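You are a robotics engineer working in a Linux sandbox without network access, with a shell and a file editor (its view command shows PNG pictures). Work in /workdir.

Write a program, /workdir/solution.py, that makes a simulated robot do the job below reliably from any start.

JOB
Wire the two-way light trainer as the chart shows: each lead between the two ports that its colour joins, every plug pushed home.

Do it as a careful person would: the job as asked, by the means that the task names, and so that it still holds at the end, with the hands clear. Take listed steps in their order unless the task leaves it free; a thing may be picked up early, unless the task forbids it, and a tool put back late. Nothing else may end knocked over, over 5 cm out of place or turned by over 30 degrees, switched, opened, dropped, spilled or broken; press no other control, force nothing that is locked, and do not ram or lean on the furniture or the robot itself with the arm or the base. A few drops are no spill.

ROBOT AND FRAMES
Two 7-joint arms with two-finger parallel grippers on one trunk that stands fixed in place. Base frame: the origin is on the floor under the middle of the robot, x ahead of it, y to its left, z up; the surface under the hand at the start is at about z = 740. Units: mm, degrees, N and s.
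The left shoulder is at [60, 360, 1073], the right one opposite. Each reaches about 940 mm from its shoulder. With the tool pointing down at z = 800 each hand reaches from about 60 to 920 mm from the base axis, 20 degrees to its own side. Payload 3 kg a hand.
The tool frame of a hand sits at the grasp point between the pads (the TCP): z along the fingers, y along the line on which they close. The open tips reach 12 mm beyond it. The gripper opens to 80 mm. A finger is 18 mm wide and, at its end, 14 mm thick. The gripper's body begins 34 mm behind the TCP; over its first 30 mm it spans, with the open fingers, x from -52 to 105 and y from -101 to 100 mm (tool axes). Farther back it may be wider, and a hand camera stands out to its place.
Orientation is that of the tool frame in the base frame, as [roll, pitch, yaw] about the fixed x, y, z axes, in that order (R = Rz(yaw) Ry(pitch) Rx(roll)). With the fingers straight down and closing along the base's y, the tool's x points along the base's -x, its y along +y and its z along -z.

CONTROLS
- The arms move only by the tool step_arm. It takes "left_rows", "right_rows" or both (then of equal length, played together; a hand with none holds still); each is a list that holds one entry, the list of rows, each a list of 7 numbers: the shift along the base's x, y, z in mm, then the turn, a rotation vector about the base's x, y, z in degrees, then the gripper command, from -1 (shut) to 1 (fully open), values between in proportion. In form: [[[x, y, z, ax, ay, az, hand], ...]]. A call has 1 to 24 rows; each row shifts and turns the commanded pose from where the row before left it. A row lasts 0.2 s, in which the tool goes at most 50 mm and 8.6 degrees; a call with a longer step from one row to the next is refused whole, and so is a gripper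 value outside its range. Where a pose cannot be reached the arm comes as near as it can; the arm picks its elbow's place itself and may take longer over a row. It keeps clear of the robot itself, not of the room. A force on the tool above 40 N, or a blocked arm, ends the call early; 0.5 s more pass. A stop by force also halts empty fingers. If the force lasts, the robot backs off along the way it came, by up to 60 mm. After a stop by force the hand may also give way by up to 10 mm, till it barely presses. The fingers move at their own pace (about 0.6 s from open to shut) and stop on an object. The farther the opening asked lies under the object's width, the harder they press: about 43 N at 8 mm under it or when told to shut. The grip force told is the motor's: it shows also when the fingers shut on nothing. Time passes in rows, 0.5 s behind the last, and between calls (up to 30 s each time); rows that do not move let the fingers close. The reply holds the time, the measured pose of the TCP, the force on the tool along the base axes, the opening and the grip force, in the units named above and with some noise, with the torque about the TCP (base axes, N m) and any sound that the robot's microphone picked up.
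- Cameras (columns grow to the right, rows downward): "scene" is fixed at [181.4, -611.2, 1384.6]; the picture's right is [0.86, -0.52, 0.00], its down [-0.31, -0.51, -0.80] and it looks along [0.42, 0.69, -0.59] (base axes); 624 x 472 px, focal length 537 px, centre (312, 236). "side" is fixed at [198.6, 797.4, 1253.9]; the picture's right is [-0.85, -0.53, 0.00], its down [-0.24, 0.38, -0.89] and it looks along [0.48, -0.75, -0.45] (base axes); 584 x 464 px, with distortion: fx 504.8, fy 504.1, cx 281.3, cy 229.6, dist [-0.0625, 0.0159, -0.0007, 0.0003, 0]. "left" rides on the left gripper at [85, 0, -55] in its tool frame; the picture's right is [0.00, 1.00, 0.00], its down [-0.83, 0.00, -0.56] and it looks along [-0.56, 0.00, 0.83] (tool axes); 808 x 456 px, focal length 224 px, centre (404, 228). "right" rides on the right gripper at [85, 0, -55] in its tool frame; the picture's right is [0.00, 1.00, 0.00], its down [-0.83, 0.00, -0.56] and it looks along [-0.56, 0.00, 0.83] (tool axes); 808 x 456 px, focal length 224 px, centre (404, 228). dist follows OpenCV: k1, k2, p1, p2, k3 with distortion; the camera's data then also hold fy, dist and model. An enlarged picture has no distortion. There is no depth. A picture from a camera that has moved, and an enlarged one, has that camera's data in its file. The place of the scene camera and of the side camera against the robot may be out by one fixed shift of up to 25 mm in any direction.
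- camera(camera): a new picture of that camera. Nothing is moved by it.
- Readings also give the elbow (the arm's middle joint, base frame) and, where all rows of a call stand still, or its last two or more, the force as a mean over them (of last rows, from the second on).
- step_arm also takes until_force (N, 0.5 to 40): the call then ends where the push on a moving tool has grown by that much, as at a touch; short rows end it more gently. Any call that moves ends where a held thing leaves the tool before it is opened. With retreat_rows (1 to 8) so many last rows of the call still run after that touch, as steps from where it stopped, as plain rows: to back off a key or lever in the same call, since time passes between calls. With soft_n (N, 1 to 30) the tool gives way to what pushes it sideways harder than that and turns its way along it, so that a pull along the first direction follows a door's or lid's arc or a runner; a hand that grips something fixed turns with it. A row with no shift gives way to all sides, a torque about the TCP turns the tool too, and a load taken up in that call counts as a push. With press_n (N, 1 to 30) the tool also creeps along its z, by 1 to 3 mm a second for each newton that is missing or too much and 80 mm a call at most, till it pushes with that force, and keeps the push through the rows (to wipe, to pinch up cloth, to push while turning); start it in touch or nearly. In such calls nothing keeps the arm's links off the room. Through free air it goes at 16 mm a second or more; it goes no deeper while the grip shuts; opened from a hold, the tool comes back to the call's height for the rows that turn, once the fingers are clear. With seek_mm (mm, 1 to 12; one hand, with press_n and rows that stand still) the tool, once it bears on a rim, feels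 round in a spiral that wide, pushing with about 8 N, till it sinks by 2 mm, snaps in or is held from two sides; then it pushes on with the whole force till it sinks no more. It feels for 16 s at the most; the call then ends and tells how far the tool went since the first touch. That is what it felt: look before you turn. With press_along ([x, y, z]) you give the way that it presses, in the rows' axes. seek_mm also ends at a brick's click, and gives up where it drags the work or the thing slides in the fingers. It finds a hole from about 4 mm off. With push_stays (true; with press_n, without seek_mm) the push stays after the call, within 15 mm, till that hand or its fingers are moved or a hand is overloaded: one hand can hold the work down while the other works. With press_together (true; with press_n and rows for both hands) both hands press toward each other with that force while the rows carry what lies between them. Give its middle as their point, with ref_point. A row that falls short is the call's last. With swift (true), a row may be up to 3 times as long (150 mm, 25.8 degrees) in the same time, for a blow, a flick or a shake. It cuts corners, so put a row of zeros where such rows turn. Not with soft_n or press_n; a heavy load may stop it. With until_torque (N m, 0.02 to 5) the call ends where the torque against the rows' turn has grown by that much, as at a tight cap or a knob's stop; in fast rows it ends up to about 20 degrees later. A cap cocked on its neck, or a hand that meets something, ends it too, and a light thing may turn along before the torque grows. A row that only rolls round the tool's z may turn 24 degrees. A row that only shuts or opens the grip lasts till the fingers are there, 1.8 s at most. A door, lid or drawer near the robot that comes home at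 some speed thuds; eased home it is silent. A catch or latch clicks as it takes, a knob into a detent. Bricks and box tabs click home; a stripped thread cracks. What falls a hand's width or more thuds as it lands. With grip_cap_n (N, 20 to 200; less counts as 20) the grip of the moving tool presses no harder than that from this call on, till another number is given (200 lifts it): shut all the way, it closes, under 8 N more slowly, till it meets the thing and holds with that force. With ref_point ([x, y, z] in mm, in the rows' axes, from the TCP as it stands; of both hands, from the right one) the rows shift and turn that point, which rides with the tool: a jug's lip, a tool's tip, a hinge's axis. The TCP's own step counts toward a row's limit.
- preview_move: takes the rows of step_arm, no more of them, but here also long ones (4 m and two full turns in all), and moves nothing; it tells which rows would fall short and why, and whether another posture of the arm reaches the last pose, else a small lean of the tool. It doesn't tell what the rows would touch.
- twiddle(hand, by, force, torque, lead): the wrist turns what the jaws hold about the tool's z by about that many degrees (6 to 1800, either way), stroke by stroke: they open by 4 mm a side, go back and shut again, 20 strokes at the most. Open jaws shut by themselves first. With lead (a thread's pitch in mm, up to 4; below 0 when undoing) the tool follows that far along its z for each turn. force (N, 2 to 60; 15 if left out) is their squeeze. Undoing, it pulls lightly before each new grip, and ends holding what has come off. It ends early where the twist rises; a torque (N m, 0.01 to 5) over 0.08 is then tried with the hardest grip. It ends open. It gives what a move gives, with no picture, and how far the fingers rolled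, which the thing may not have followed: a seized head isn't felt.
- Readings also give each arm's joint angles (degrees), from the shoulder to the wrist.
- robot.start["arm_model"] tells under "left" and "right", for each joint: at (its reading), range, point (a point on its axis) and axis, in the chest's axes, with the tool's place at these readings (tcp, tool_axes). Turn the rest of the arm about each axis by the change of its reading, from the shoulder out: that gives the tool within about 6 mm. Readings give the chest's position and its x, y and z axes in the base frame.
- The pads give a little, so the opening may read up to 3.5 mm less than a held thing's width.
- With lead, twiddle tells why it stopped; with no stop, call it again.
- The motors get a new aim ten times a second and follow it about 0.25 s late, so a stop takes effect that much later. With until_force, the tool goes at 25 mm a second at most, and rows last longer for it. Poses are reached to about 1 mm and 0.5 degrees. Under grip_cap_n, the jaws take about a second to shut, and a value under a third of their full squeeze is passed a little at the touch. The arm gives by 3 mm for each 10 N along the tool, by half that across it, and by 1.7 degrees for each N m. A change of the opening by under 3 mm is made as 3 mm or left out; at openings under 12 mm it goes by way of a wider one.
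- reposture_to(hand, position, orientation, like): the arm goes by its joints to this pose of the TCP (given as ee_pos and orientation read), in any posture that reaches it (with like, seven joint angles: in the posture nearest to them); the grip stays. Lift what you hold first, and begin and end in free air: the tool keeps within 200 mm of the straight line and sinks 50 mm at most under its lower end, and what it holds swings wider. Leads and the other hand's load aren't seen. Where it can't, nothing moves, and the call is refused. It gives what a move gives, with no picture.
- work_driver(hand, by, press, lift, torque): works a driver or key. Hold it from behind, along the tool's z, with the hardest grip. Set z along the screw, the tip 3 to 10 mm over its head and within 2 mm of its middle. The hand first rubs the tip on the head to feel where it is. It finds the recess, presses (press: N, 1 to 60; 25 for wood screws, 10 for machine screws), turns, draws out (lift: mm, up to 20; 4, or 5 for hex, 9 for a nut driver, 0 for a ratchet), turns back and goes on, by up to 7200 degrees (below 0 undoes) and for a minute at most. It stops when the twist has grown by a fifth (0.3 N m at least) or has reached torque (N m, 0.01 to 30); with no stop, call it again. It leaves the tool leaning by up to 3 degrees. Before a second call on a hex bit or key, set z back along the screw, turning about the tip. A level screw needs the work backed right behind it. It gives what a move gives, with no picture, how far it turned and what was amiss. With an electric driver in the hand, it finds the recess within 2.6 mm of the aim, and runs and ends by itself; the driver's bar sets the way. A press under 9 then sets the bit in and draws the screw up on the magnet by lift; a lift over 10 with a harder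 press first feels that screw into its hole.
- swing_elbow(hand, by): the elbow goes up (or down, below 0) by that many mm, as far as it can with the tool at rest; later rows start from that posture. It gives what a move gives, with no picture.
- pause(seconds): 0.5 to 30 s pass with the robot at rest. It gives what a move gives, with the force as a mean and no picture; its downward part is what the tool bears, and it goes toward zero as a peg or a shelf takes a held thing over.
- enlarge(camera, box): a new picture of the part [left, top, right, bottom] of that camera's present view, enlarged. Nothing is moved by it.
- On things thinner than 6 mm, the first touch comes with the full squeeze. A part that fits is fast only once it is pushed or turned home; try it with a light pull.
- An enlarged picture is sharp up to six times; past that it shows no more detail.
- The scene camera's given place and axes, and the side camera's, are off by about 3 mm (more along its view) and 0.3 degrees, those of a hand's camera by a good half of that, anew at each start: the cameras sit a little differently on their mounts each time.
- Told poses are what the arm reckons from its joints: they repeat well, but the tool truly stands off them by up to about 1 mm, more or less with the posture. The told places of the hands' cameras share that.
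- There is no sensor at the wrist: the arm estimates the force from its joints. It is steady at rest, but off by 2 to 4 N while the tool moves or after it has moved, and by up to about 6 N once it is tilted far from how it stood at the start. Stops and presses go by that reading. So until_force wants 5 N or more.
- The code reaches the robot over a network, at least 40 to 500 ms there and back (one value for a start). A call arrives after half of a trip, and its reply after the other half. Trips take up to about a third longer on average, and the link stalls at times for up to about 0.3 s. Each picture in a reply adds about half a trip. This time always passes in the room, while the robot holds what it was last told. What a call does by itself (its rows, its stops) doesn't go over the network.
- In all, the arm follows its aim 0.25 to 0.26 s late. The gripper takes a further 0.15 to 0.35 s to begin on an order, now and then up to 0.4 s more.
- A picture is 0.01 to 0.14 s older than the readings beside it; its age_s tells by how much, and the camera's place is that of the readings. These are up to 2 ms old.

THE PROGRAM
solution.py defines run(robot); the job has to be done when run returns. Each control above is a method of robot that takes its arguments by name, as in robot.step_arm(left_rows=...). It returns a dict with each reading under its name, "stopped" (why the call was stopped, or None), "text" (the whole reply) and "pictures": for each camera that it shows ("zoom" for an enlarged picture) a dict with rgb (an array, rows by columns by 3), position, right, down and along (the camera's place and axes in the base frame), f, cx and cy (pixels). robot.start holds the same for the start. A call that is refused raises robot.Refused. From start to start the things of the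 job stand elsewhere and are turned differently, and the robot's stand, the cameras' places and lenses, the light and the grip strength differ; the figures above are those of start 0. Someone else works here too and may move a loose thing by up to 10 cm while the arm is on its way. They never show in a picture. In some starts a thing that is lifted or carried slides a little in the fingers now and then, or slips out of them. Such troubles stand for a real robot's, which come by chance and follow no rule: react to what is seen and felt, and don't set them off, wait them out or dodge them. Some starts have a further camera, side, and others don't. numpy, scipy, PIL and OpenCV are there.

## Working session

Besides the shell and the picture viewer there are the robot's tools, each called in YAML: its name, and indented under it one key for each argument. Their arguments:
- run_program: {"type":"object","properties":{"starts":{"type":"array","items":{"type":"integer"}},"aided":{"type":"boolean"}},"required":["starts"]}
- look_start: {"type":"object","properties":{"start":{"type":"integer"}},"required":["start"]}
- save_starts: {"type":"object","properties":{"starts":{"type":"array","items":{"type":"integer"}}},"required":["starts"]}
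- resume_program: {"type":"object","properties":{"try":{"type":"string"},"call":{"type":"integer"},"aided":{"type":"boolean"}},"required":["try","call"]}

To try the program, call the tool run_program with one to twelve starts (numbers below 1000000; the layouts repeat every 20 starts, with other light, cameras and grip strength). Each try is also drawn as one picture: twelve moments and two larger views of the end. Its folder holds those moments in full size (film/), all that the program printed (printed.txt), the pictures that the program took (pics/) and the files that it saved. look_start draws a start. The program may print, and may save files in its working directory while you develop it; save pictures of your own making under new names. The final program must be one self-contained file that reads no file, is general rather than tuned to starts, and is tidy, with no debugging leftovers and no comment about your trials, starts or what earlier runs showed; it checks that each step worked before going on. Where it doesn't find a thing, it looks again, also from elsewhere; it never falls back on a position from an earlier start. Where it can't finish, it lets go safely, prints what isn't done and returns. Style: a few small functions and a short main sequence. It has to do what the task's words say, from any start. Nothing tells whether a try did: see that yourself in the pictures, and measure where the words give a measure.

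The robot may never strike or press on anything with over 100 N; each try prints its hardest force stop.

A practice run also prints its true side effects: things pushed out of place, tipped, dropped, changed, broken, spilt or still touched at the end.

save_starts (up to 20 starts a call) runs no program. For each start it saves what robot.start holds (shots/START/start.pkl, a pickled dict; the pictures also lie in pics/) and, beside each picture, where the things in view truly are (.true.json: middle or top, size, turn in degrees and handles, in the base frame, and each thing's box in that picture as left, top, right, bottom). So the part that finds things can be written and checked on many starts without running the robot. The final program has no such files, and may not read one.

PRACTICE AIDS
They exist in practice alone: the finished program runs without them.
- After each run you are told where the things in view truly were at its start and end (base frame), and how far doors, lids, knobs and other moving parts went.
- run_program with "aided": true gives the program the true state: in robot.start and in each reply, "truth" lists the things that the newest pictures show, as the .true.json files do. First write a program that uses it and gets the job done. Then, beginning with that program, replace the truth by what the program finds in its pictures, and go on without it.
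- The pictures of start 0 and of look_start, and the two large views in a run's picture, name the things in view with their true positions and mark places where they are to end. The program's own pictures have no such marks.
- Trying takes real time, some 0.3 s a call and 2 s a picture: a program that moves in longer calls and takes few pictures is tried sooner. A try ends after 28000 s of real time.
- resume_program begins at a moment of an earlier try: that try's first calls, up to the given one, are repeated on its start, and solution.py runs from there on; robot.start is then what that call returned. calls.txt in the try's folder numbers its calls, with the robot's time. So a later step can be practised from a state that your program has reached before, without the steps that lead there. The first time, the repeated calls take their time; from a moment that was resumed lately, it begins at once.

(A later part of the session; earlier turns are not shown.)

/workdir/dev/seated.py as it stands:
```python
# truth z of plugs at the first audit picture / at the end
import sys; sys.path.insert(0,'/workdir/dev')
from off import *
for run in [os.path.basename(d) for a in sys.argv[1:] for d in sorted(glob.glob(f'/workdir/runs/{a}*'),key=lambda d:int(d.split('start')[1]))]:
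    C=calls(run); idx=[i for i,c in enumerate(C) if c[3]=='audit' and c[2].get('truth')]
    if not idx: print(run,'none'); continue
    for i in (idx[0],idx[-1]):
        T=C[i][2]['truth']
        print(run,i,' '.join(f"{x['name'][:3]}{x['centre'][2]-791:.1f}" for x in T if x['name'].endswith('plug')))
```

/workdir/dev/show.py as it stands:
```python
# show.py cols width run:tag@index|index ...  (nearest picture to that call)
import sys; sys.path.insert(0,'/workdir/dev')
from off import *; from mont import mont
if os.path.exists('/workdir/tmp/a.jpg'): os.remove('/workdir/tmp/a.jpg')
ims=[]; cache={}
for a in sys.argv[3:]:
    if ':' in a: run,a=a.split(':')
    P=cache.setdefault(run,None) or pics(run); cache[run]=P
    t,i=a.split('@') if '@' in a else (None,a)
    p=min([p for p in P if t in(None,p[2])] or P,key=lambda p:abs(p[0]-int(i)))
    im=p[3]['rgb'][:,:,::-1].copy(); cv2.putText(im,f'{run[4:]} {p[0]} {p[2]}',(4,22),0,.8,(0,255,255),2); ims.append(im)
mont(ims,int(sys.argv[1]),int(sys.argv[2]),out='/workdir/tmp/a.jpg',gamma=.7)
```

run_program:
  starts: [21,28,30,32,35,36,39,38,34,14,16,19]
  aided: true

```text
start 21: the program ran to its end; ended at 1384 s after 584 calls; force stops 0; side effects: none; picture: runs/027_start21/film.png
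truly, at the start (base frame, mm): red lead middle [424.0, 154.0, 850.0]; red plug middle [424.0, 219.0, 773.0], turned -90.0 degrees; red plug middle [424.0, 89.0, 773.0], turned -90.0 degrees; green lead middle [509.0, 154.0, 850.0]; green plug middle [509.0, 219.0, 773.0], turned -90.0 degrees; green plug middle [509.0, 89.0, 773.0], turned -90.0 degrees; black lead middle [594.0, 154.0, 850.0]; black plug middle [594.0, 219.0, 773.0], turned -90.0 degrees; black plug middle [594.0, 89.0, 773.0], turned -90.0 degrees; brown lead middle [679.0, 154.0, 850.0]; brown plug middle [679.0, 219.0, 773.0], turned -90.0 degrees; brown plug middle [679.0, 89.0, 773.0], turned -90.0 degrees; blue lead middle [424.0, -446.0, 850.0]; blue plug middle [424.0, -381.0, 773.0], turned -90.0 degrees; blue plug middle [424.0, -511.0, 773.0], turned -90.0 degrees; orange lead middle [509.0, -446.0, 850.0]
truly, at the end (base frame, mm): red lead middle [421.0, -49.0, 858.0]; red plug middle [429.0, -29.0, 791.0], turned 84.0 degrees; red plug middle [421.0, -100.0, 791.0], turned -56.0 degrees; green lead middle [516.0, -79.0, 837.0]; green plug middle [536.0, -57.0, 791.0], turned 149.0 degrees; green plug middle [528.0, -133.0, 791.0], turned -3.0 degrees; black lead middle [465.0, -227.0, 827.0]; black plug middle [409.0, -196.0, 791.0], turned 90.0 degrees; black plug middle [519.0, -208.0, 791.0], turned -110.0 degrees; brown lead middle [474.0, 18.0, 852.0]; brown plug middle [545.0, 14.0, 791.0], turned -7.0 degrees; brown plug middle [434.0, 11.0, 791.0], turned 99.0 degrees; blue lead middle [554.0, -62.0, 814.0]; blue plug middle [532.0, -97.0, 791.0], turned -116.0 degrees; blue plug middle [541.0, -22.0, 791.0], turned -102.0 degrees; orange lead middle [437.0, -207.0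, 842.0]
Done: every lead is in its ports.

start 28: the program ran to its end; ended at 1314 s after 614 calls; force stops 0; side effects: none; picture: runs/027_start28/film.png
truly, at the start (base frame, mm): red lead middle [574.0, 304.0, 850.0]; red plug middle [574.0, 369.0, 773.0], turned -90.0 degrees; red plug middle [574.0, 239.0, 773.0], turned -90.0 degrees; green lead middle [659.0, 304.0, 850.0]; green plug middle [659.0, 369.0, 773.0], turned -90.0 degrees; green plug middle [659.0, 239.0, 773.0], turned -90.0 degrees; black lead middle [744.0, 304.0, 850.0]; black plug middle [744.0, 369.0, 773.0], turned -90.0 degrees; black plug middle [744.0, 239.0, 773.0], turned -90.0 degrees; brown lead middle [829.0, 304.0, 850.0]; brown plug middle [829.0, 369.0, 773.0], turned -90.0 degrees; brown plug middle [829.0, 239.0, 773.0], turned -90.0 degrees; blue lead middle [574.0, -296.0, 850.0]; blue plug middle [574.0, -231.0, 773.0], turned -90.0 degrees; blue plug middle [574.0, -361.0, 773.0], turned -90.0 degrees; orange lead middle [659.0, -296.0, 850.0]
truly, at the end (base frame, mm): red lead middle [652.0, 72.0, 849.0]; red plug middle [658.0, 114.0, 791.0], turned 65.0 degrees; red plug middle [647.0, 43.0, 791.0], turned 147.0 degrees; green lead middle [769.0, 77.0, 818.0]; green plug middle [765.0, 81.0, 791.0], turned 162.0 degrees; green plug middle [753.0, 6.0, 791.0], turned -30.0 degrees; black lead middle [669.0, -61.0, 818.0]; black plug middle [741.0, -69.0, 791.0], turned -75.0 degrees; black plug middle [633.0, -52.0, 791.0], turned -119.0 degrees; brown lead middle [718.0, 185.0, 841.0]; brown plug middle [776.0, 153.0, 791.0], turned 38.0 degrees; brown plug middle [664.0, 154.0, 791.0], turned 159.0 degrees; blue lead middle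 [758.0, 76.0, 849.0]; blue plug middle [758.0, 42.0, 791.0], turned -56.0 degrees; blue plug middle [770.0, 117.0, 791.0], turned -52.0 degrees; orange lead middle [646.0, -43.0, 848.0]
Done: every lead is in its ports.

start 30: the program ran to its end; ended at 1021 s after 503 calls; force stops 0; side effects: none; picture: runs/027_start30/film.png
truly, at the start (base frame, mm): red lead middle [574.0, 304.0, 850.0]; red plug middle [574.0, 369.0, 773.0], turned -90.0 degrees; red plug middle [574.0, 239.0, 773.0], turned -90.0 degrees; green lead middle [659.0, 304.0, 850.0]; green plug middle [659.0, 369.0, 773.0], turned -90.0 degrees; green plug middle [659.0, 239.0, 773.0], turned -90.0 degrees; black lead middle [744.0, 304.0, 850.0]; black plug middle [744.0, 369.0, 773.0], turned -90.0 degrees; black plug middle [744.0, 239.0, 773.0], turned -90.0 degrees; brown lead middle [829.0, 304.0, 850.0]; brown plug middle [829.0, 369.0, 773.0], turned -90.0 degrees; brown plug middle [829.0, 239.0, 773.0], turned -90.0 degrees; blue lead middle [574.0, -296.0, 850.0]; blue plug middle [574.0, -231.0, 773.0], turned -90.0 degrees; blue plug middle [574.0, -361.0, 773.0], turned -90.0 degrees; orange lead middle [659.0, -296.0, 850.0]
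truly, at the end (base frame, mm): red lead middle [649.0, 73.0, 845.0]; red plug middle [645.0, 113.0, 791.0], turned 53.0 degrees; red plug middle [640.0, 41.0, 791.0], turned 49.0 degrees; green lead middle [756.0, 71.0, 868.0]; green plug middle [754.0, 89.0, 791.0], turned 152.0 degrees; green plug middle [748.0, 13.0, 791.0], turned -77.0 degrees; black lead middle [663.0, -65.0, 824.0]; black plug middle [743.0, -62.0, 791.0], turned -70.0 degrees; black plug middle [633.0, -55.0, 791.0], turned -111.0 degrees; brown lead middle [696.0, 183.0, 850.0]; brown plug middle [759.0, 161.0, 791.0], turned 49.0 degrees; brown plug middle [648.0, 153.0, 791.0], turned 153.0 degrees; blue lead middle [766.0, 89.0, 839.0]; blue plug middle [751.0, 49.0, 791.0], turned -49.0 degrees; blue plug middle [756.0, 125.0, 791.0], turned 29.0 degrees; orange lead middle [657.0, -67.0, 841.0]
LAMP L - UPSTAIRS COM: the plug slipped out of the fingers
Not done: LAMP L - UPSTAIRS COM is not wired

start 32: the program ran to its end; ended at 1345 s after 542 calls; force stops 0; side effects: none; picture: runs/027_start32/film.png
truly, at the start (base frame, mm): red lead middle [624.0, 254.0, 850.0]; red plug middle [624.0, 319.0, 773.0], turned -90.0 degrees; red plug middle [624.0, 189.0, 773.0], turned -90.0 degrees; green lead middle [709.0, 254.0, 850.0]; green plug middle [709.0, 319.0, 773.0], turned -90.0 degrees; green plug middle [709.0, 189.0, 773.0], turned -90.0 degrees; black lead middle [794.0, 254.0, 850.0]; black plug middle [794.0, 319.0, 773.0], turned -90.0 degrees; black plug middle [794.0, 189.0, 773.0], turned -90.0 degrees; brown lead middle [879.0, 254.0, 850.0]; brown plug middle [879.0, 319.0, 773.0], turned -90.0 degrees; brown plug middle [879.0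, 189.0, 773.0], turned -90.0 degrees; blue lead middle [624.0, -346.0, 850.0]; blue plug middle [624.0, -281.0, 773.0], turned -90.0 degrees; blue plug middle [624.0, -411.0, 773.0], turned -90.0 degrees; orange lead middle [709.0, -346.0, 850.0]
truly, at the end (base frame, mm): red lead middle [669.0, 17.0, 855.0]; red plug middle [682.0, 35.0, 791.0], turned 41.0 degrees; red plug middle [676.0, -36.0, 791.0], turned 110.0 degrees; green lead middle [781.0, 6.0, 833.0]; green plug middle [784.0, -65.0, 791.0], turned 149.0 degrees; green plug middle [790.0, 11.0, 791.0], turned -51.0 degrees; black lead middle [729.0, -109.0, 831.0]; black plug middle [779.0, -140.0, 791.0], turned -63.0 degrees; black plug middle [669.0, -132.0, 791.0], turned -99.0 degrees; brown lead middle [755.0, 91.0, 833.0]; brown plug middle [796.0, 83.0, 791.0], turned -11.0 degrees; brown plug middle [685.0, 75.0, 791.0], turned -151.0 degrees; blue lead middle [794.0, 22.0, 837.0]; blue plug middle [787.0, -29.0, 791.0], turned -96.0 degrees; blue plug middle [793.0, 47.0, 791.0], turned 27.0 degrees; orange lead middle [683.0, -142.0, 848.0]
Done: every lead is in its ports.

start 35: the program ran to its end; ended at 1163 s after 531 calls; force stops 0; side effects: none; picture: runs/027_start35/film.png
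truly, at the start (base frame, mm): red lead middle [574.0, 254.0, 850.0]; red plug middle [574.0, 319.0, 773.0], turned -90.0 degrees; red plug middle [574.0, 189.0, 773.0], turned -90.0 degrees; green lead middle [659.0, 254.0, 850.0]; green plug middle [659.0, 319.0, 773.0], turned -90.0 degrees; green plug middle [659.0, 189.0, 773.0], turned -90.0 degrees; black lead middle [744.0, 254.0, 850.0]; black plug middle [744.0, 319.0, 773.0], turned -90.0 degrees; black plug middle [744.0, 189.0, 773.0], turned -90.0 degrees; brown lead middle [829.0, 254.0, 850.0]; brown plug middle [829.0, 319.0, 773.0], turned -90.0 degrees; brown plug middle [829.0, 189.0, 773.0], turned -90.0 degrees; blue lead middle [574.0, -346.0, 850.0]; blue plug middle [574.0, -281.0, 773.0], turned -90.0 degrees; blue plug middle [574.0, -411.0, 773.0], turned -90.0 degrees; orange lead middle [659.0, -346.0, 850.0]
truly, at the end (base frame, mm): red lead middle [649.0, -5.0, 847.0]; red plug middle [639.0, 27.0, 791.0], turned 75.0 degrees; red plug middle [648.0, -44.0, 791.0], turned 80.0 degrees; green lead middle [739.0, -3.0, 850.0]; green plug middle [760.0, -51.0, 791.0], turned 171.0 degrees; green plug middle [750.0, 25.0, 791.0], turned -30.0 degrees; black lead middle [697.0, -116.0, 836.0]; black plug middle [769.0, -126.0, 791.0], turned -46.0 degrees; black plug middle [660.0, -139.0, 791.0], turned -82.0 degrees; brown lead middle [675.0, 97.0, 858.0]; brown plug middle [741.0, 96.0, 791.0], turned 14.0 degrees; brown plug middle [634.0, 67.0, 791.0], turned 165.0 degrees; blue lead middle [761.0, 38.0, 826.0]; blue plug middle [755.0, -15.0, 791.0], turned -91.0 degrees; blue plug middle [746.0, 61.0, 791.0], turned 5.0 degrees; orange lead middle [642.0, -148.0, 846.0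]
Done: every lead is in its ports.

start 36: the program ran to its end; ended at 1400 s after 577 calls; force stops 0; side effects: none; picture: runs/027_start36/film.png
truly, at the start (base frame, mm): red lead middle [524.0, 154.0, 850.0]; red plug middle [524.0, 219.0, 773.0], turned -90.0 degrees; red plug middle [524.0, 89.0, 773.0], turned -90.0 degrees; green lead middle [609.0, 154.0, 850.0]; green plug middle [609.0, 219.0, 773.0], turned -90.0 degrees; green plug middle [609.0, 89.0, 773.0], turned -90.0 degrees; black lead middle [694.0, 154.0, 850.0]; black plug middle [694.0, 219.0, 773.0], turned -90.0 degrees; black plug middle [694.0, 89.0, 773.0], turned -90.0 degrees; brown lead middle [779.0, 154.0, 850.0]; brown plug middle [779.0, 219.0, 773.0], turned -90.0 degrees; brown plug middle [779.0, 89.0, 773.0], turned -90.0 degrees; blue lead middle [524.0, -446.0, 850.0]; blue plug middle [524.0, -381.0, 773.0], turned -90.0 degrees; blue plug middle [524.0, -511.0, 773.0], turned -90.0 degrees; orange lead middle [609.0, -446.0, 850.0]
truly, at the end (base frame, mm): red lead middle [594.0, -109.0, 849.0]; red plug middle [586.0, -74.0, 791.0], turned 66.0 degrees; red plug middle [584.0, -146.0, 791.0], turned 112.0 degrees; green lead middle [677.0, -114.0, 848.0]; green plug middle [693.0, -169.0, 791.0], turned 168.0 degrees; green plug middle [695.0, -94.0, 791.0], turned -69.0 degrees; black lead middle [627.0, -224.0, 832.0]; black plug middle [691.0, -245.0, 791.0], turned -139.0 degrees; black plug middle [581.0, -242.0, 791.0], turned 0.0 degrees; brown lead middle [635.0, -3.0, 851.0]; brown plug middle [698.0, -21.0, 791.0], turned 12.0 degrees; brown plug middle [587.0, -34.0, 791.0], turned 159.0 degrees; blue lead middle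 [703.0, -81.0, 819.0]; blue plug middle [694.0, -133.0, 791.0], turned -112.0 degrees; blue plug middle [697.0, -57.0, 791.0], turned -28.0 degrees; orange lead middle [580.0, -242.0, 843.0]
Done: every lead is in its ports.

start 39: the program ran to its end; ended at 1234 s after 564 calls; force stops 0; side effects: none; picture: runs/027_start39/film.png
truly, at the start (base frame, mm): red lead middle [524.0, 204.0, 850.0]; red plug middle [524.0, 269.0, 773.0], turned -90.0 degrees; red plug middle [524.0, 139.0, 773.0], turned -90.0 degrees; green lead middle [609.0, 204.0, 850.0]; green plug middle [609.0, 269.0, 773.0], turned -90.0 degrees; green plug middle [609.0, 139.0, 773.0], turned -90.0 degrees; black lead middle [694.0, 204.0, 850.0]; black plug middle [694.0, 269.0, 773.0], turned -90.0 degrees; black plug middle [694.0, 139.0, 773.0], turned -90.0 degrees; brown lead middle [779.0, 204.0, 850.0]; brown plug middle [779.0, 269.0, 773.0], turned -90.0 degrees; brown plug middle [779.0, 139.0, 773.0], turned -90.0 degrees; blue lead middle [524.0, -396.0, 850.0]; blue plug middle [524.0, -331.0, 773.0], turned -90.0 degrees; blue plug middle [524.0, -461.0, 773.0], turned -90.0 degrees; orange lead middle [609.0, -396.0, 850.0]
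truly, at the end (base frame, mm): red lead middle [546.0, -34.0, 843.0]; red plug middle [517.0, 4.0, 791.0], turned 65.0 degrees; red plug middle [523.0, -68.0, 791.0], turned -160.0 degrees; green lead middle [639.0, -2.0, 803.0]; green plug middle [628.0, -3.0, 791.0], turned 138.0 degrees; green plug middle [598.0, -53.0, 795.0], turned -65.0 degrees; black lead middle [579.0, -173.0, 848.0]; black plug middle [531.0, -163.0, 791.0], turned 132.0 degrees; black plug middle [640.0, -154.0, 791.0], turned -110.0 degrees; brown lead middle [584.0, 74.0, 857.0]; brown plug middle [621.0, 69.0, 791.0], turned -33.0 degrees; brown plug middle [513.0, 44.0, 791.0], turned -125.0 degrees; blue lead middle [618.0, 6.0, 843.0]; blue plug middle [625.0, 33.0, 791.0], turned -109.0 degrees; blue plug middle [631.0, -42.0, 791.0], turned -159.0 degrees; orange lead middle [512.0, -170.0, 844.0]
SUPPLY E - LAMP E: the plug slipped out of the fingers
Not done: SUPPLY E - LAMP E is not wired

start 38: the program ran to its end; ended at 1390 s after 672 calls; force stops 0; side effects: none; picture: runs/027_start38/film.png
truly, at the start (base frame, mm): red lead middle [474.0, 204.0, 850.0]; red plug middle [474.0, 269.0, 773.0], turned -90.0 degrees; red plug middle [474.0, 139.0, 773.0], turned -90.0 degrees; green lead middle [559.0, 204.0, 850.0]; green plug middle [559.0, 269.0, 773.0], turned -90.0 degrees; green plug middle [559.0, 139.0, 773.0], turned -90.0 degrees; black lead middle [644.0, 204.0, 850.0]; black plug middle [644.0, 269.0, 773.0], turned -90.0 degrees; black plug middle [644.0, 139.0, 773.0], turned -90.0 degrees; brown lead middle [729.0, 204.0, 850.0]; brown plug middle [729.0, 269.0, 773.0], turned -90.0 degrees; brown plug middle [729.0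, 139.0, 773.0], turned -90.0 degrees; blue lead middle [474.0, -396.0, 850.0]; blue plug middle [474.0, -331.0, 773.0], turned -90.0 degrees; blue plug middle [474.0, -461.0, 773.0], turned -90.0 degrees; orange lead middle [559.0, -396.0, 850.0]
truly, at the end (base frame, mm): red lead middle [507.0, -26.0, 846.0]; red plug middle [513.0, -6.0, 791.0], turned 13.0 degrees; red plug middle [509.0, -78.0, 792.0], turned -152.0 degrees; green lead middle [587.0, -47.0, 844.0]; green plug middle [622.0, -27.0, 791.0], turned 140.0 degrees; green plug middle [618.0, -103.0, 791.0], turned -71.0 degrees; black lead middle [546.0, -164.0, 838.0]; black plug middle [614.0, -179.0, 791.0], turned -50.0 degrees; black plug middle [504.0, -174.0, 791.0], turned -168.0 degrees; brown lead middle [568.0, 11.0, 844.0]; brown plug middle [625.0, 45.0, 791.0], turned 1.0 degrees; brown plug middle [515.0, 34.0, 792.0], turned -167.0 degrees; blue lead middle [615.0, -58.0, 837.0]; blue plug middle [620.0, -67.0, 791.0], turned -98.0 degrees; blue plug middle [624.0, 9.0, 791.0], turned -1.0 degrees; orange lead middle [522.0, -179.0, 849.0]
FUSE OUT - METER IN: the fingers did not get down to the plug
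FUSE OUT - METER IN: the fingers did not get down to the plug
Done: every lead is in its ports.

start 34: the program ran to its end; ended at 1329 s after 620 calls; force stops 0; side effects: none; picture: runs/027_start34/film.png
truly, at the start (base frame, mm): red lead middle [574.0, 254.0, 850.0]; red plug middle [574.0, 319.0, 773.0], turned -90.0 degrees; red plug middle [574.0, 189.0, 773.0], turned -90.0 degrees; green lead middle [659.0, 254.0, 850.0]; green plug middle [659.0, 319.0, 773.0], turned -90.0 degrees; green plug middle [659.0, 189.0, 773.0], turned -90.0 degrees; black lead middle [744.0, 254.0, 850.0]; black plug middle [744.0, 319.0, 773.0], turned -90.0 degrees; black plug middle [744.0, 189.0, 773.0], turned -90.0 degrees; brown lead middle [829.0, 254.0, 850.0]; brown plug middle [829.0, 319.0, 773.0], turned -90.0 degrees; brown plug middle [829.0, 189.0, 773.0], turned -90.0 degrees; blue lead middle [574.0, -346.0, 850.0]; blue plug middle [574.0, -281.0, 773.0], turned -90.0 degrees; blue plug middle [574.0, -411.0, 773.0], turned -90.0 degrees; orange lead middle [659.0, -346.0, 850.0]
truly, at the end (base frame, mm): red lead middle [632.0, 1.0, 827.0]; red plug middle [617.0, 43.0, 791.0], turned 76.0 degrees; red plug middle [622.0, -29.0, 791.0], turned 159.0 degrees; green lead middle [712.0, 4.0, 849.0]; green plug middle [728.0, 34.0, 791.0], turned 137.0 degrees; green plug middle [733.0, -42.0, 791.0], turned -56.0 degrees; black lead middle [682.0, -139.0, 822.0]; black plug middle [738.0, -117.0, 791.0], turned -32.0 degrees; black plug middle [629.0, -125.0, 791.0], turned -89.0 degrees; brown lead middle [678.0, 122.0, 843.0]; brown plug middle [723.0, 106.0, 791.0], turned 11.0 degrees; brown plug middle [614.0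, 82.0, 791.0], turned 164.0 degrees; blue lead middle [739.0, 35.0, 837.0]; blue plug middle [730.0, -6.0, 791.0], turned -101.0 degrees; blue plug middle [725.0, 70.0, 791.0], turned 20.0 degrees; orange lead middle [619.0, -130.0, 862.0]
SUPPLY E - LAMP E: the fingers did not get down to the plug
SUPPLY E - LAMP E: the fingers did not get down to the plug
Done: every lead is in its ports.

start 14: the program ran to its end; ended at 1526 s after 671 calls; force stops 0; side effects: none; picture: runs/027_start14/film.png
truly, at the start (base frame, mm): red lead middle [574.0, 254.0, 850.0]; red plug middle [574.0, 319.0, 773.0], turned -90.0 degrees; red plug middle [574.0, 189.0, 773.0], turned -90.0 degrees; green lead middle [659.0, 254.0, 850.0]; green plug middle [659.0, 319.0, 773.0], turned -90.0 degrees; green plug middle [659.0, 189.0, 773.0], turned -90.0 degrees; black lead middle [744.0, 254.0, 850.0]; black plug middle [744.0, 319.0, 773.0], turned -90.0 degrees; black plug middle [744.0, 189.0, 773.0], turned -90.0 degrees; brown lead middle [829.0, 254.0, 850.0]; brown plug middle [829.0, 319.0, 773.0], turned -90.0 degrees; brown plug middle [829.0, 189.0, 773.0], turned -90.0 degrees; blue lead middle [574.0, -346.0, 850.0]; blue plug middle [574.0, -281.0, 773.0], turned -90.0 degrees; blue plug middle [574.0, -411.0, 773.0], turned -90.0 degrees; orange lead middle [659.0, -346.0, 850.0]
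truly, at the end (base frame, mm): red lead middle [608.0, 34.0, 814.0]; red plug middle [617.0, 43.0, 791.0], turned 62.0 degrees; red plug middle [622.0, -29.0, 791.0], turned 173.0 degrees; green lead middle [729.0, 18.0, 853.0]; green plug middle [728.0, 34.0, 794.0], turned 153.0 degrees; green plug middle [733.0, -41.0, 792.0], turned -49.0 degrees; black lead middle [680.0, -89.0, 827.0]; black plug middle [738.0, -117.0, 791.0], turned -35.0 degrees; black plug middle [629.0, -125.0, 791.0], turned -129.0 degrees; brown lead middle [675.0, 125.0, 841.0]; brown plug middle [723.0, 107.0, 791.0], turned 16.0 degrees; brown plug middle [614.0, 83.0, 791.0], turned 162.0 degrees; blue lead middle [742.0, 21.0, 828.0]; blue plug middle [731.0, -5.0, 791.0], turned -75.0 degrees; blue plug middle [725.0, 70.0, 792.0], turned 26.0 degrees; orange lead middle [618.0, -131.0, 861.0]
SUPPLY E - LAMP E: the fingers did not get down to the plug
SUPPLY E - LAMP E: the fingers did not get down to the plug
SUPPLY E - LAMP E: the fingers did not get down to the plug
Not done: the plug in SUPPLY E is not seen home

start 16: the program ran to its end; ended at 1361 s after 565 calls; force stops 0; side effects: none; picture: runs/027_start16/film.png
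truly, at the start (base frame, mm): red lead middle [524.0, 154.0, 850.0]; red plug middle [524.0, 219.0, 773.0], turned -90.0 degrees; red plug middle [524.0, 89.0, 773.0], turned -90.0 degrees; green lead middle [609.0, 154.0, 850.0]; green plug middle [609.0, 219.0, 773.0], turned -90.0 degrees; green plug middle [609.0, 89.0, 773.0], turned -90.0 degrees; black lead middle [694.0, 154.0, 850.0]; black plug middle [694.0, 219.0, 773.0], turned -90.0 degrees; black plug middle [694.0, 89.0, 773.0], turned -90.0 degrees; brown lead middle [779.0, 154.0, 850.0]; brown plug middle [779.0, 219.0, 773.0], turned -90.0 degrees; brown plug middle [779.0, 89.0, 773.0], turned -90.0 degrees; blue lead middle [524.0, -446.0, 850.0]; blue plug middle [524.0, -381.0, 773.0], turned -90.0 degrees; blue plug middle [524.0, -511.0, 773.0], turned -90.0 degrees; orange lead middle [609.0, -446.0, 850.0]
truly, at the end (base frame, mm): red lead middle [580.0, -107.0, 857.0]; red plug middle [586.0, -74.0, 791.0], turned 55.0 degrees; red plug middle [584.0, -146.0, 791.0], turned 93.0 degrees; green lead middle [718.0, -111.0, 848.0]; green plug middle [693.0, -169.0, 791.0], turned 144.0 degrees; green plug middle [695.0, -93.0, 791.0], turned -67.0 degrees; black lead middle [629.0, -227.0, 834.0]; black plug middle [691.0, -245.0, 791.0], turned -116.0 degrees; black plug middle [581.0, -242.0, 791.0], turned -26.0 degrees; brown lead middle [634.0, -2.0, 848.0]; brown plug middle [698.0, -21.0, 791.0], turned 7.0 degrees; brown plug middle [587.0, -34.0, 791.0], turned 164.0 degrees; blue lead middle [709.0, -88.0, 840.0]; blue plug middle [694.0, -133.0, 791.0], turned -104.0 degrees; blue plug middle [697.0, -57.0, 791.0], turned -3.0 degrees; orange lead middle [572.0, -227.0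, 832.0]
Done: every lead is in its ports.

start 19: the program ran to its end; ended at 1171 s after 602 calls; force stops 0; side effects: none; picture: runs/027_start19/film.png
truly, at the start (base frame, mm): red lead middle [524.0, 204.0, 850.0]; red plug middle [524.0, 269.0, 773.0], turned -90.0 degrees; red plug middle [524.0, 139.0, 773.0], turned -90.0 degrees; green lead middle [609.0, 204.0, 850.0]; green plug middle [609.0, 269.0, 773.0], turned -90.0 degrees; green plug middle [609.0, 139.0, 773.0], turned -90.0 degrees; black lead middle [694.0, 204.0, 850.0]; black plug middle [694.0, 269.0, 773.0], turned -90.0 degrees; black plug middle [694.0, 139.0, 773.0], turned -90.0 degrees; brown lead middle [779.0, 204.0, 850.0]; brown plug middle [779.0, 269.0, 773.0], turned -90.0 degrees; brown plug middle [779.0, 139.0, 773.0], turned -90.0 degrees; blue lead middle [524.0, -396.0, 850.0]; blue plug middle [524.0, -331.0, 773.0], turned -90.0 degrees; blue plug middle [524.0, -461.0, 773.0], turned -90.0 degrees; orange lead middle [609.0, -396.0, 850.0]
truly, at the end (base frame, mm): red lead middle [529.0, -25.0, 844.0]; red plug middle [517.0, 4.0, 791.0], turned 46.0 degrees; red plug middle [523.0, -67.0, 791.0], turned 111.0 degrees; green lead middle [637.0, -9.0, 823.0]; green plug middle [628.0, -2.0, 791.0], turned 150.0 degrees; green plug middle [634.0, -78.0, 791.0], turned -11.0 degrees; black lead middle [592.0, -182.0, 828.0]; black plug middle [531.0, -163.0, 791.0], turned 104.0 degrees; black plug middle [640.0, -154.0, 791.0], turned -113.0 degrees; brown lead middle [577.0, 78.0, 853.0]; brown plug middle [622.0, 69.0, 791.0], turned -35.0 degrees; brown plug middle [514.0, 44.0, 791.0], turned -179.0 degrees; blue lead middle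 [641.0, -1.0, 842.0]; blue plug middle [625.0, 34.0, 791.0], turned 160.0 degrees; blue plug middle [631.0, -42.0, 791.0], turned -161.0 degrees; orange lead middle [549.0, -168.0, 851.0]
Done: every lead is in its ports.
```

```bash
cd /workdir && cp -r src old/src_027 && python3 dev/summ.py 027 | cut -c1-250; python3 dev/seated.py 027 | cut -c1-200
```

```text
== 027_start14 21 moves, wiggled 1 t=1522.2
  127 blu l D1>SN [41,-63,4,-136,-26,80] p18/0.0s caught@152[-16,24,0] caught@156[-0,-0,12] caught@160[11,-23,10] caught@164[-18,26,1]
  275 blk r FO>U1 [231,143,4,-90,108,80] f(0°,11mm,q0.68) <295 regrip 10.86 7.08> p18/-s
  385 pur r r>LL [58,218,4,183,206,80] <395 tight 25 27 [ -8.32 195.87  -1.76] [ 1.3 -2.7 -5.2]> p18/-0.s
  491 brn l r>FI [-100,42,4,154,166,80] p17/1.6x p17/1.6x p17/1.6x p17/1.4x p17/2.0x p17/1.4x p18/2.0x f(7°,3mm,q0.70) p19/-s
  562 grn l SE>SE [-125,-125,4] <569 trouble the fingers did not get down to the plug> caught@574[6,10,67] caught@578[0,-0,69] caught@582[-26,-37,71]
  605 grn r SE>SE [226,226,18] <608 refused it found no way there; nothing moved> str <613 trouble the fingers did not get down to the plug>
  638 grn l SE>SE [-101,-101,4] follow0.23 <645 trouble the fingers did not get down to the plug>
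  audit@562 [2] [] views 9
  audit@605 [2] [] views 9
  audit@638 [2] [] views 9
  audit@669 [2] [] views 9
== 027_start16 20 moves, wiggled 0 t=1357.2
  103 grn l r>SE [-89,-219,11,-92,-55,80] p18/0.0s caught@127[31,-25,-4]
  290 blk r FI>U1 [-61,133,4,229,110,80] follow0.22 port3 p19/-s
  423 ora r r>MO [157,-74,4,-209,-187,80] p18/-0.s caught@448[-10,30,12]
  audit@564 [] [] views 4
== 027_start19 19 moves, wiggled 0 t=1165.9
  77 blk l SE>D1 [-72,-3,4,90,-34,80] f(1°,9mm,q0.72) <95 regrip 9.16 6.96> p18/-s
  235 blu l MI>SN [38,-105,4,-98,-126,80] MISS-2.7 p18/0.2s
  273 yel r r>U2 [91,19,4,-137,0,40] f(-11°,2mm,q0.52) MISS-2.9 f(9°,7mm,q0.66) p19/0.0s
  335 pur r r>UC [90,208,4,204,0,40] str f(16°,14mm,q0.60) MISS-1.0 f(15°,1mm,q0.57) MISS0.5 UPRIGHT0 f(7°,3mm,q0.60) <377 regrip 9.73 7.98> p17/0.0s
  550 brn l r>FI [-164,46,11,169,129,40] f(9°,6mm,q0.74) MISS-1.8 f(11°,3mm,q0.69) UPRIGHT0 p17/0.0s
  audit@601 [] [] views 3
== 027_start21 20 moves, wiggled 1 t=1380.2
  179 blu r r>LN [24,224,4,208,215,80] p20/-0.s caught@206[21,21,9]
  238 grn r MO>LE [11,113,4,49,91,80] f(-2°,11mm,q0.66) <256 regrip 10.65 6.92> p18/-0.s
  348 red r r>FO [253,69,4,-178,0,40] <350 refused it found no way there; nothing moved> str <358 slid 5.50> f(13°,5mm,q0.70) <366 regrip 17.40 6.76> p19/-0.s
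  audit@582 [] [] views 4
== 027_start28 18 moves, wiggled 1 t=1309.4 [369 miss pop]
  204 blk r FO>U1 [-55,194,4,270,116,80] str follow0.24 p19/-s
  258 yel r r>D2 [97,-55,4,-135,-118,80] f(-20°,15mm,q0.45!) p19/-0.s
  287 pur r r>UC [99,213,4,188,0,40] str p16/-x p17/-x p18/-x p19/-x p20/-x f(-1°,5mm,q0.51!) f(-1°,5mm,q0.62) p16/-x p16/-x p16/1.4x p16/-x p18/-x p19/-x p23/-x f(-4°,9mm,q0.54) p16/-s p16/-s p16/-s p16/-s p16/-s p16/-s p16/-s MISS-2.5 f(-7°,1mm,q0.
  534 ora r r>DC [87,-58,4,-162,0,40] p18/-0.s caught@560[-12,20,5]
  565 ora r r>MO [147,-61,4,-207,-207,80] p18/-0.s caught@590[-11,16,9] caught@594[-1,-0,30] caught@598[21,-41,62]
  audit@613 [] [] views 4
== 027_start30 17 moves, wiggled 0 t=1016.8
  140 blu l D1>SN [33,-58,4,-136,-53,80] p18/0.0s caught@167[-17,26,-0] caught@171[-1,1,12] caught@175[10,-16,11]
  285 yel r r>D2 [97,-44,4,-128,-115,80] p18/-0.s caught@309[-23,20,5]
  364 pur r r>UC [87,213,4,183,0,40] str <375 tight 0 21 [  0.04   0.6  -40.3 ] [ 1.7 -0.9 -0.9]> <380 trouble the plug slipped out of the fingers>
  audit@502 [] [] views 3
== 027_start32 19 moves, wiggled 0 t=1340.5
  audit@541 [] [] views 3
== 027_start34 21 moves, wiggled 1 t=1324.8
  127 blu l D1>SN [40,-63,4,-136,-26,80] p18/0.0s caught@154[-14,23,0] caught@158[0,0,12] caught@162[14,-27,14]
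  354 pur r r>UC [95,209,4,181,0,40] p18/-0.s caught@377[18,10,5]
  530 grn l SE>SE [-125,-125,4] <537 trouble the fingers did not get down to the plug> follow0.24
  561 grn r SE>SE [225,225,18] <564 refused it found no way there; nothing moved> str follow0.21 <569 trouble the fingers did not get down to the plug>
  audit@530 [2] [] views 9
  audit@561 [2] [] views 9
  audit@594 [2] [] views 9
  audit@618 [] [] views 3
== 027_start35 19 moves, wiggled 0 t=1159.4
  audit@530 [] [] views 4
== 027_start36 20 moves, wiggled 0 t=1394.9
  104 grn l r>SE [-89,-219,11,-91,-53,80] p17/-0.s caught@130[31,-26,-3]
  297 blk r FI>U1 [-61,133,4,229,102,80] follow0.21 port4 p19/-s
  376 pur r r>LL [85,209,4,177,229,80] f(37°,28mm,q0.62) UPRIGHT21 p20/0.0s
  413 ora r r>DC [84,-52,4,-159,0,40] port2 p20/-0.s caught@438[-17,22,9]
  audit@576 [] [] views 3
== 027_start38 21 moves, wiggled 1 t=1386.7
  337 ora r r>DC [88,-43,4,-145,0,40] p19/-0.s caught@360[-20,18,5]
  470 brn l r>FI [-153,33,4,144,102,80] p19/0.0s caught@495[-23,-16,7] caught@499[-1,-1,37] caught@503[39,25,64] caught@507[-66,-44,62] caught@511[-30,31,11] caught@515[-11,8,41] caught@519[-34,-22,62] caught@523[-2,-0,46] caught@527[24,19,18] caught
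  583 red l FO>FO [-54,-54,4] str follow0.24 <592 trouble the fingers did not get down to the plug>
  616 red r FO>FO [-55,-55,4] follow0.23 <622 trouble the fingers did not get down to the plug>
  647 red l FO>FO [-102,-102,4] str grip12.7 p20/-x
  audit@583 [10] [] views 9
  audit@616 [10] [] views 9
  audit@647 [10] [] views 9
  audit@671 [] [] views 3
== 027_start39 19 moves, wiggled 2 t=1228.9
  203 grn l r>LE [-85,-232,4,-184,-220,80] f(15°,6mm,q0.62) port3 MISS-4.0 <223 first stopped in row 2 (left hand): the held thing left the tool; the > <229 trouble the plug slipped out of the fingers>
  239 blu l MI>SN [38,-105,4,-98,-129,80] port2 p16/3.2x p16/3.2x p18/-s
  323 pur r r>UC [102,16,4,-156,0,40] f(-39°,28mm,q0.25!) noport p18/0.0s
  381 ora r r>DC [89,-42,4,-142,0,40] p18/0.0s caught@406[-26,21,9]
  494 brn l r>SL [-94,-42,4,115,0,40] f(3°,5mm,q0.64) MISS-2.7 f(7°,3mm,q0.63) p12/6.2x p14/3.8x p17/0.6s
  audit@563 [] [] views 2
027_start14 544 red0.0 red0.0 gre3.0 gre0.0 bla0.0 bla0.0 bro0.0 bro0.0 blu0.0 blu0.0
027_start14 670 red0.0 red0.0 gre3.0 gre1.0 bla0.0 bla0.0 bro0.0 bro0.0 blu0.0 blu1.0
027_start16 556 red0.0 red0.0 gre0.0 gre0.0 bla0.0 bla0.0 bro0.0 bro0.0 blu0.0 blu0.0
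027_start16 565 red0.0 red0.0 gre0.0 gre0.0 bla0.0 bla0.0 bro0.0 bro0.0 blu0.0 blu0.0
027_start19 595 red0.0 red0.0 gre0.0 gre0.0 bla0.0 bla0.0 bro0.0 bro0.0 blu0.0 blu0.0
027_start19 602 red0.0 red0.0 gre0.0 gre0.0 bla0.0 bla0.0 bro0.0 bro0.0 blu0.0 blu0.0
027_start21 574 red0.0 red0.0 gre0.0 gre0.0 bla0.0 bla0.0 bro0.0 bro0.0 blu0.0 blu0.0
027_start21 583 red0.0 red0.0 gre0.0 gre0.0 bla0.0 bla0.0 bro0.0 bro0.0 blu0.0 blu0.0
027_start28 605 red0.0 red0.0 gre0.0 gre0.0 bla0.0 bla0.0 bro0.0 bro0.0 blu0.0 blu0.0
027_start28 614 red0.0 red0.0 gre0.0 gre0.0 bla0.0 bla0.0 bro0.0 bro0.0 blu0.0 blu0.0
027_start30 496 red0.0 red0.0 gre0.0 gre0.0 bla0.0 bla0.0 bro0.0 bro0.0 blu0.0 blu0.0
027_start30 503 red0.0 red0.0 gre0.0 gre0.0 bla0.0 bla0.0 bro0.0 bro0.0 blu0.0 blu0.0
027_start32 535 red0.0 red0.0 gre0.0 gre0.0 bla0.0 bla0.0 bro0.0 bro0.0 blu0.0 blu0.0
027_start32 542 red0.0 red0.0 gre0.0 gre0.0 bla0.0 bla0.0 bro0.0 bro0.0 blu0.0 blu0.0
027_start34 512 red0.0 red0.0 gre7.0 gre0.0 bla0.0 bla0.0 bro0.0 bro0.0 blu0.0 blu0.0
027_start34 619 red0.0 red0.0 gre0.0 gre0.0 bla0.0 bla0.0 bro0.0 bro0.0 blu0.0 blu0.0
027_start35 522 red0.0 red0.0 gre0.0 gre0.0 bla0.0 bla0.0 bro0.0 bro0.0 blu0.0 blu0.0
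027_start35 531 red0.0 red0.0 gre0.0 gre0.0 bla0.0 bla0.0 bro0.0 bro0.0 blu0.0 blu0.0
027_start36 570 red0.0 red0.0 gre0.0 gre0.0 bla0.0 bla0.0 bro0.0 bro0.0 blu0.0 blu0.0
027_start36 577 red0.0 red0.0 gre0.0 gre0.0 bla0.0 bla0.0 bro0.0 bro0.0 blu0.0 blu0.0
027_start38 565 red2.0 red1.0 gre0.0 gre0.0 bla0.0 bla0.0 bro0.0 bro1.0 blu0.0 blu0.0
027_start38 672 red0.0 red1.0 gre0.0 gre0.0 bla0.0 bla0.0 bro0.0 bro1.0 blu0.0 blu0.0
027_start39 559 red0.0 red0.0 gre0.0 gre4.0 bla0.0 bla0.0 bro0.0 bro0.0 blu0.0 blu0.0
027_start39 564 red0.0 red0.0 gre0.0 gre4.0 bla0.0 bla0.0 bro0.0 bro0.0 blu0.0 blu0.0
```

```bash
cd /workdir && cat dev/trace.py; python3 dev/trace.py 027_start30 372 384 | cut -c1-200; python3 dev/trace.py 027_start39 212 230 green | cut -c1-220; python3 dev/show.py 3 540 027_start30:after@380 again@383 audit@500 027_start39:miss@221 after@229 again@232
```

```text
# trace.py run from to [colour]: calls with pose, force, width, true plugs
import sys; sys.path.insert(0,'/workdir/dev')
from held import *
run,a,b=sys.argv[1],int(sys.argv[2]),int(sys.argv[3]); col=sys.argv[4] if len(sys.argv)>4 else '?'
C=calls(run); L={}
for l in open(f'/workdir/runs/{run}/log.txt'):
    m=re.match(r'\[(\d+) [\d.]+\] (.*)',l)
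    if m and m[2].split()[0] in('fit','push','enter','note','stand','port'): L.setdefault(int(m[1]),[]).append(re.sub(r'\s+',' ',m[2])[:48])
for i in range(a,b+1):
    n,k,r,t=C[i]; h='left' if 'left_rows' in k or k.get('hand')=='left' else 'right'
    T=[f"{np.array(x['centre'],int)}t{x['tilt']}" for x in r.get('truth') or [] if x['name']==col+' plug']
    if n in('camera','enlarge'):
        if i in L: print(i,t,'pic',' | '.join(L[i]))
        continue
    st=r['stopped'] or ''; st='' if not st else 'STOP' if 'as much as' in st else st[:90]
    print(i,t,np.array(r[h+'_ee_pos']).round(),'F',np.array(r[h+'_contact_force']).round(),'w',r[h+'_grip_width'],r.get('heard') or '',st,*T,' | '.join(L.get(i,[])))
373 open [ 745. -359.  792.] F [ 0. -1.  1.] w 11.4   
374 pull [ 745. -360.  824.] F [ 2. -3. -2.] w 11.4   
375 carry [ 745. -360.  846.] F [ 2. -1. -1.] w 0.0  stopped in row 3 (right hand): the held thing left the tool; the commanded pose is now the note tight 0 21 [ 0.04 0.6 -40.3 ] [ 1.7 -0.9 -0
376 release [ 745. -360.  846.] F [ 2. -1. -1.] w 24.0   
377 release [ 745. -360.  850.] F [ 1. -2. -2.] w 24.0   
378 release [ 742. -400.  856.] F [-1. -1. -0.] w 24.0   
379 release [ 743. -400.  940.] F [ 1. -2. -2.] w 24.0   
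380 after pic note trouble the plug slipped out of the fingers
381 after [ 430. -430. 1060.] F [-0. -2.  0.] w 24.0   
382 again [ 686.   17. 1039.] F [ 1.  0. -1.] w 24.4   
384 rack [ 733.  259. 1004.] F [ 2.  0. -1.] w 24.4   
212 carry [685.  22. 905.] F [-2.  1.  0.] w 9.7   [628  -3 791]t0 [680  18 877]t16 
213 carry [635. -81. 904.] F [0. 1. 1.] w 9.7   [628  -3 791]t0 [630 -77 877]t16 
214 first [635. -74. 863.] F [ 0. -1.  2.] w 9.7   [628  -3 791]t0 [630 -71 836]t16 
216 first [634. -81. 847.] F [0. 0. 1.] w 9.7   [628  -3 791]t0 [629 -77 820]t16 
217 first pic fit True 15.02 [6.18 1.09 1.35] 0.62 0.60 [ 2.51 | port True [0.33 3.12 0. ]
218 higher [640. -83. 838.] F [-1. -0.  2.] w 9.7   [628  -3 791]t0 [630 -73 813]t1 
219 enter [640. -83. 833.] F [-0. -0.  3.] w 9.7   [628  -3 791]t0 [630 -73 809]t2 
220 enter [640. -83. 833.] F [0. 0. 2.] w 9.5  STOP [628  -3 791]t0 [630 -73 809]t2 enter -3.99 [0.36 0. ] [0.2 0. 2. ]
222 miss [639. -83. 848.] F [ 0. -0.  0.] w 9.5   [628  -3 791]t0 [630 -73 823]t1 
223 first [640. -82. 862.] F [-2. -1.  2.] w 0.0  stopped in row 2 (left hand): the held thing left the tool; the commanded pose is now the  [628  -3 791]t0 [602 -52 796]t58 
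225 release [640. -82. 862.] F [-2. -1.  2.] w 23.9   [628  -3 791]t0 [602 -52 796]t58 
226 release [640. -82. 866.] F [-1. -1.  1.] w 23.9   [628  -3 791]t0 [602 -52 796]t58 
227 release [ 656. -107.  872.] F [-0.  1.  0.] w 23.9   [628  -3 791]t0 [602 -52 796]t58 
228 release [ 651. -105.  940.] F [-0. -1.  2.] w 23.9   [628  -3 791]t0 [602 -52 796]t58 
229 after pic note trouble the plug slipped out of the fingers
230 again [ 590.  -88. 1029.] F [0. 2. 2.] w 23.9   [628  -3 791]t0 [602 -52 796]t58 
```

View /workdir/tmp/a.jpg

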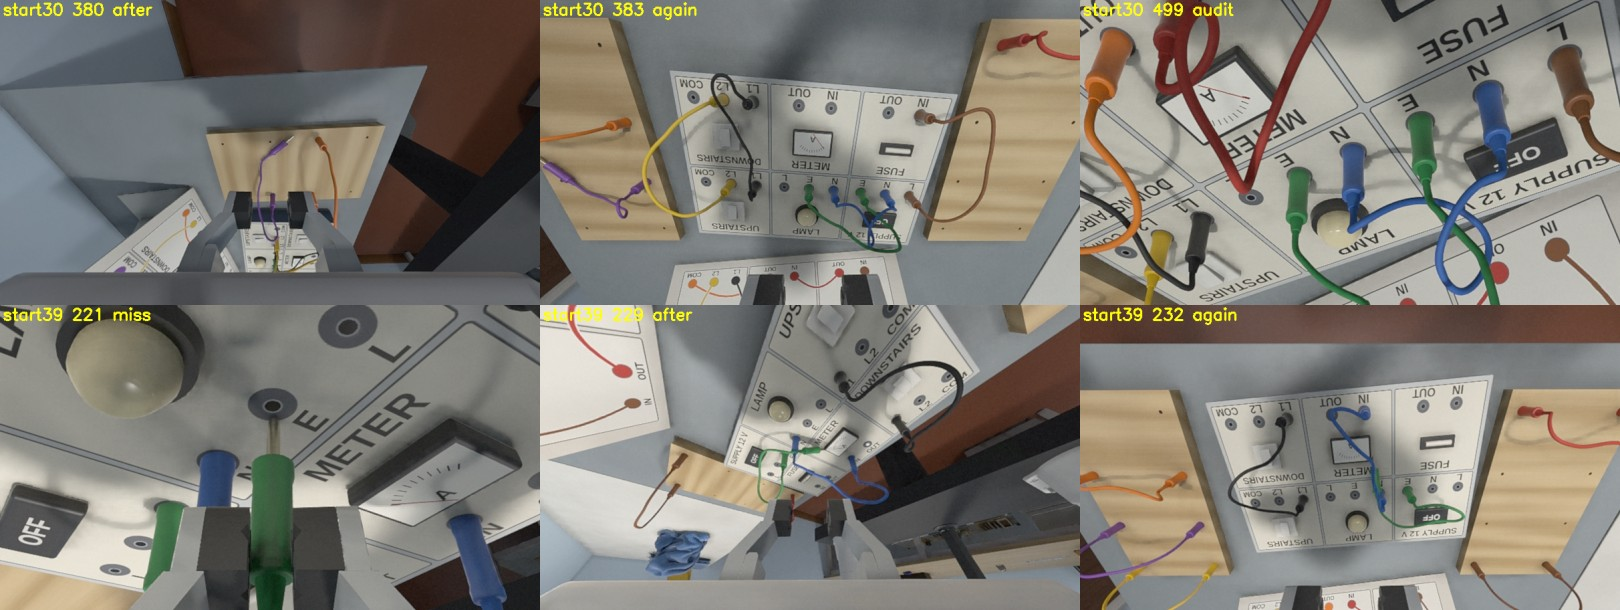

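```bash
cd /workdir
python3 dev/show.py 4 404 027_start14:open@135 caught@153 caught@165 after@170 027_start34:caught@155 027_start30:caught@168 027_start38:open@478 caught@496 caught@504 027_start28:caught@591 027_start16:caught@128 027_start21:caught@207 027_start14:open@568 open@612 open@644 027_start38:open@591
```

```text
(no output)
```

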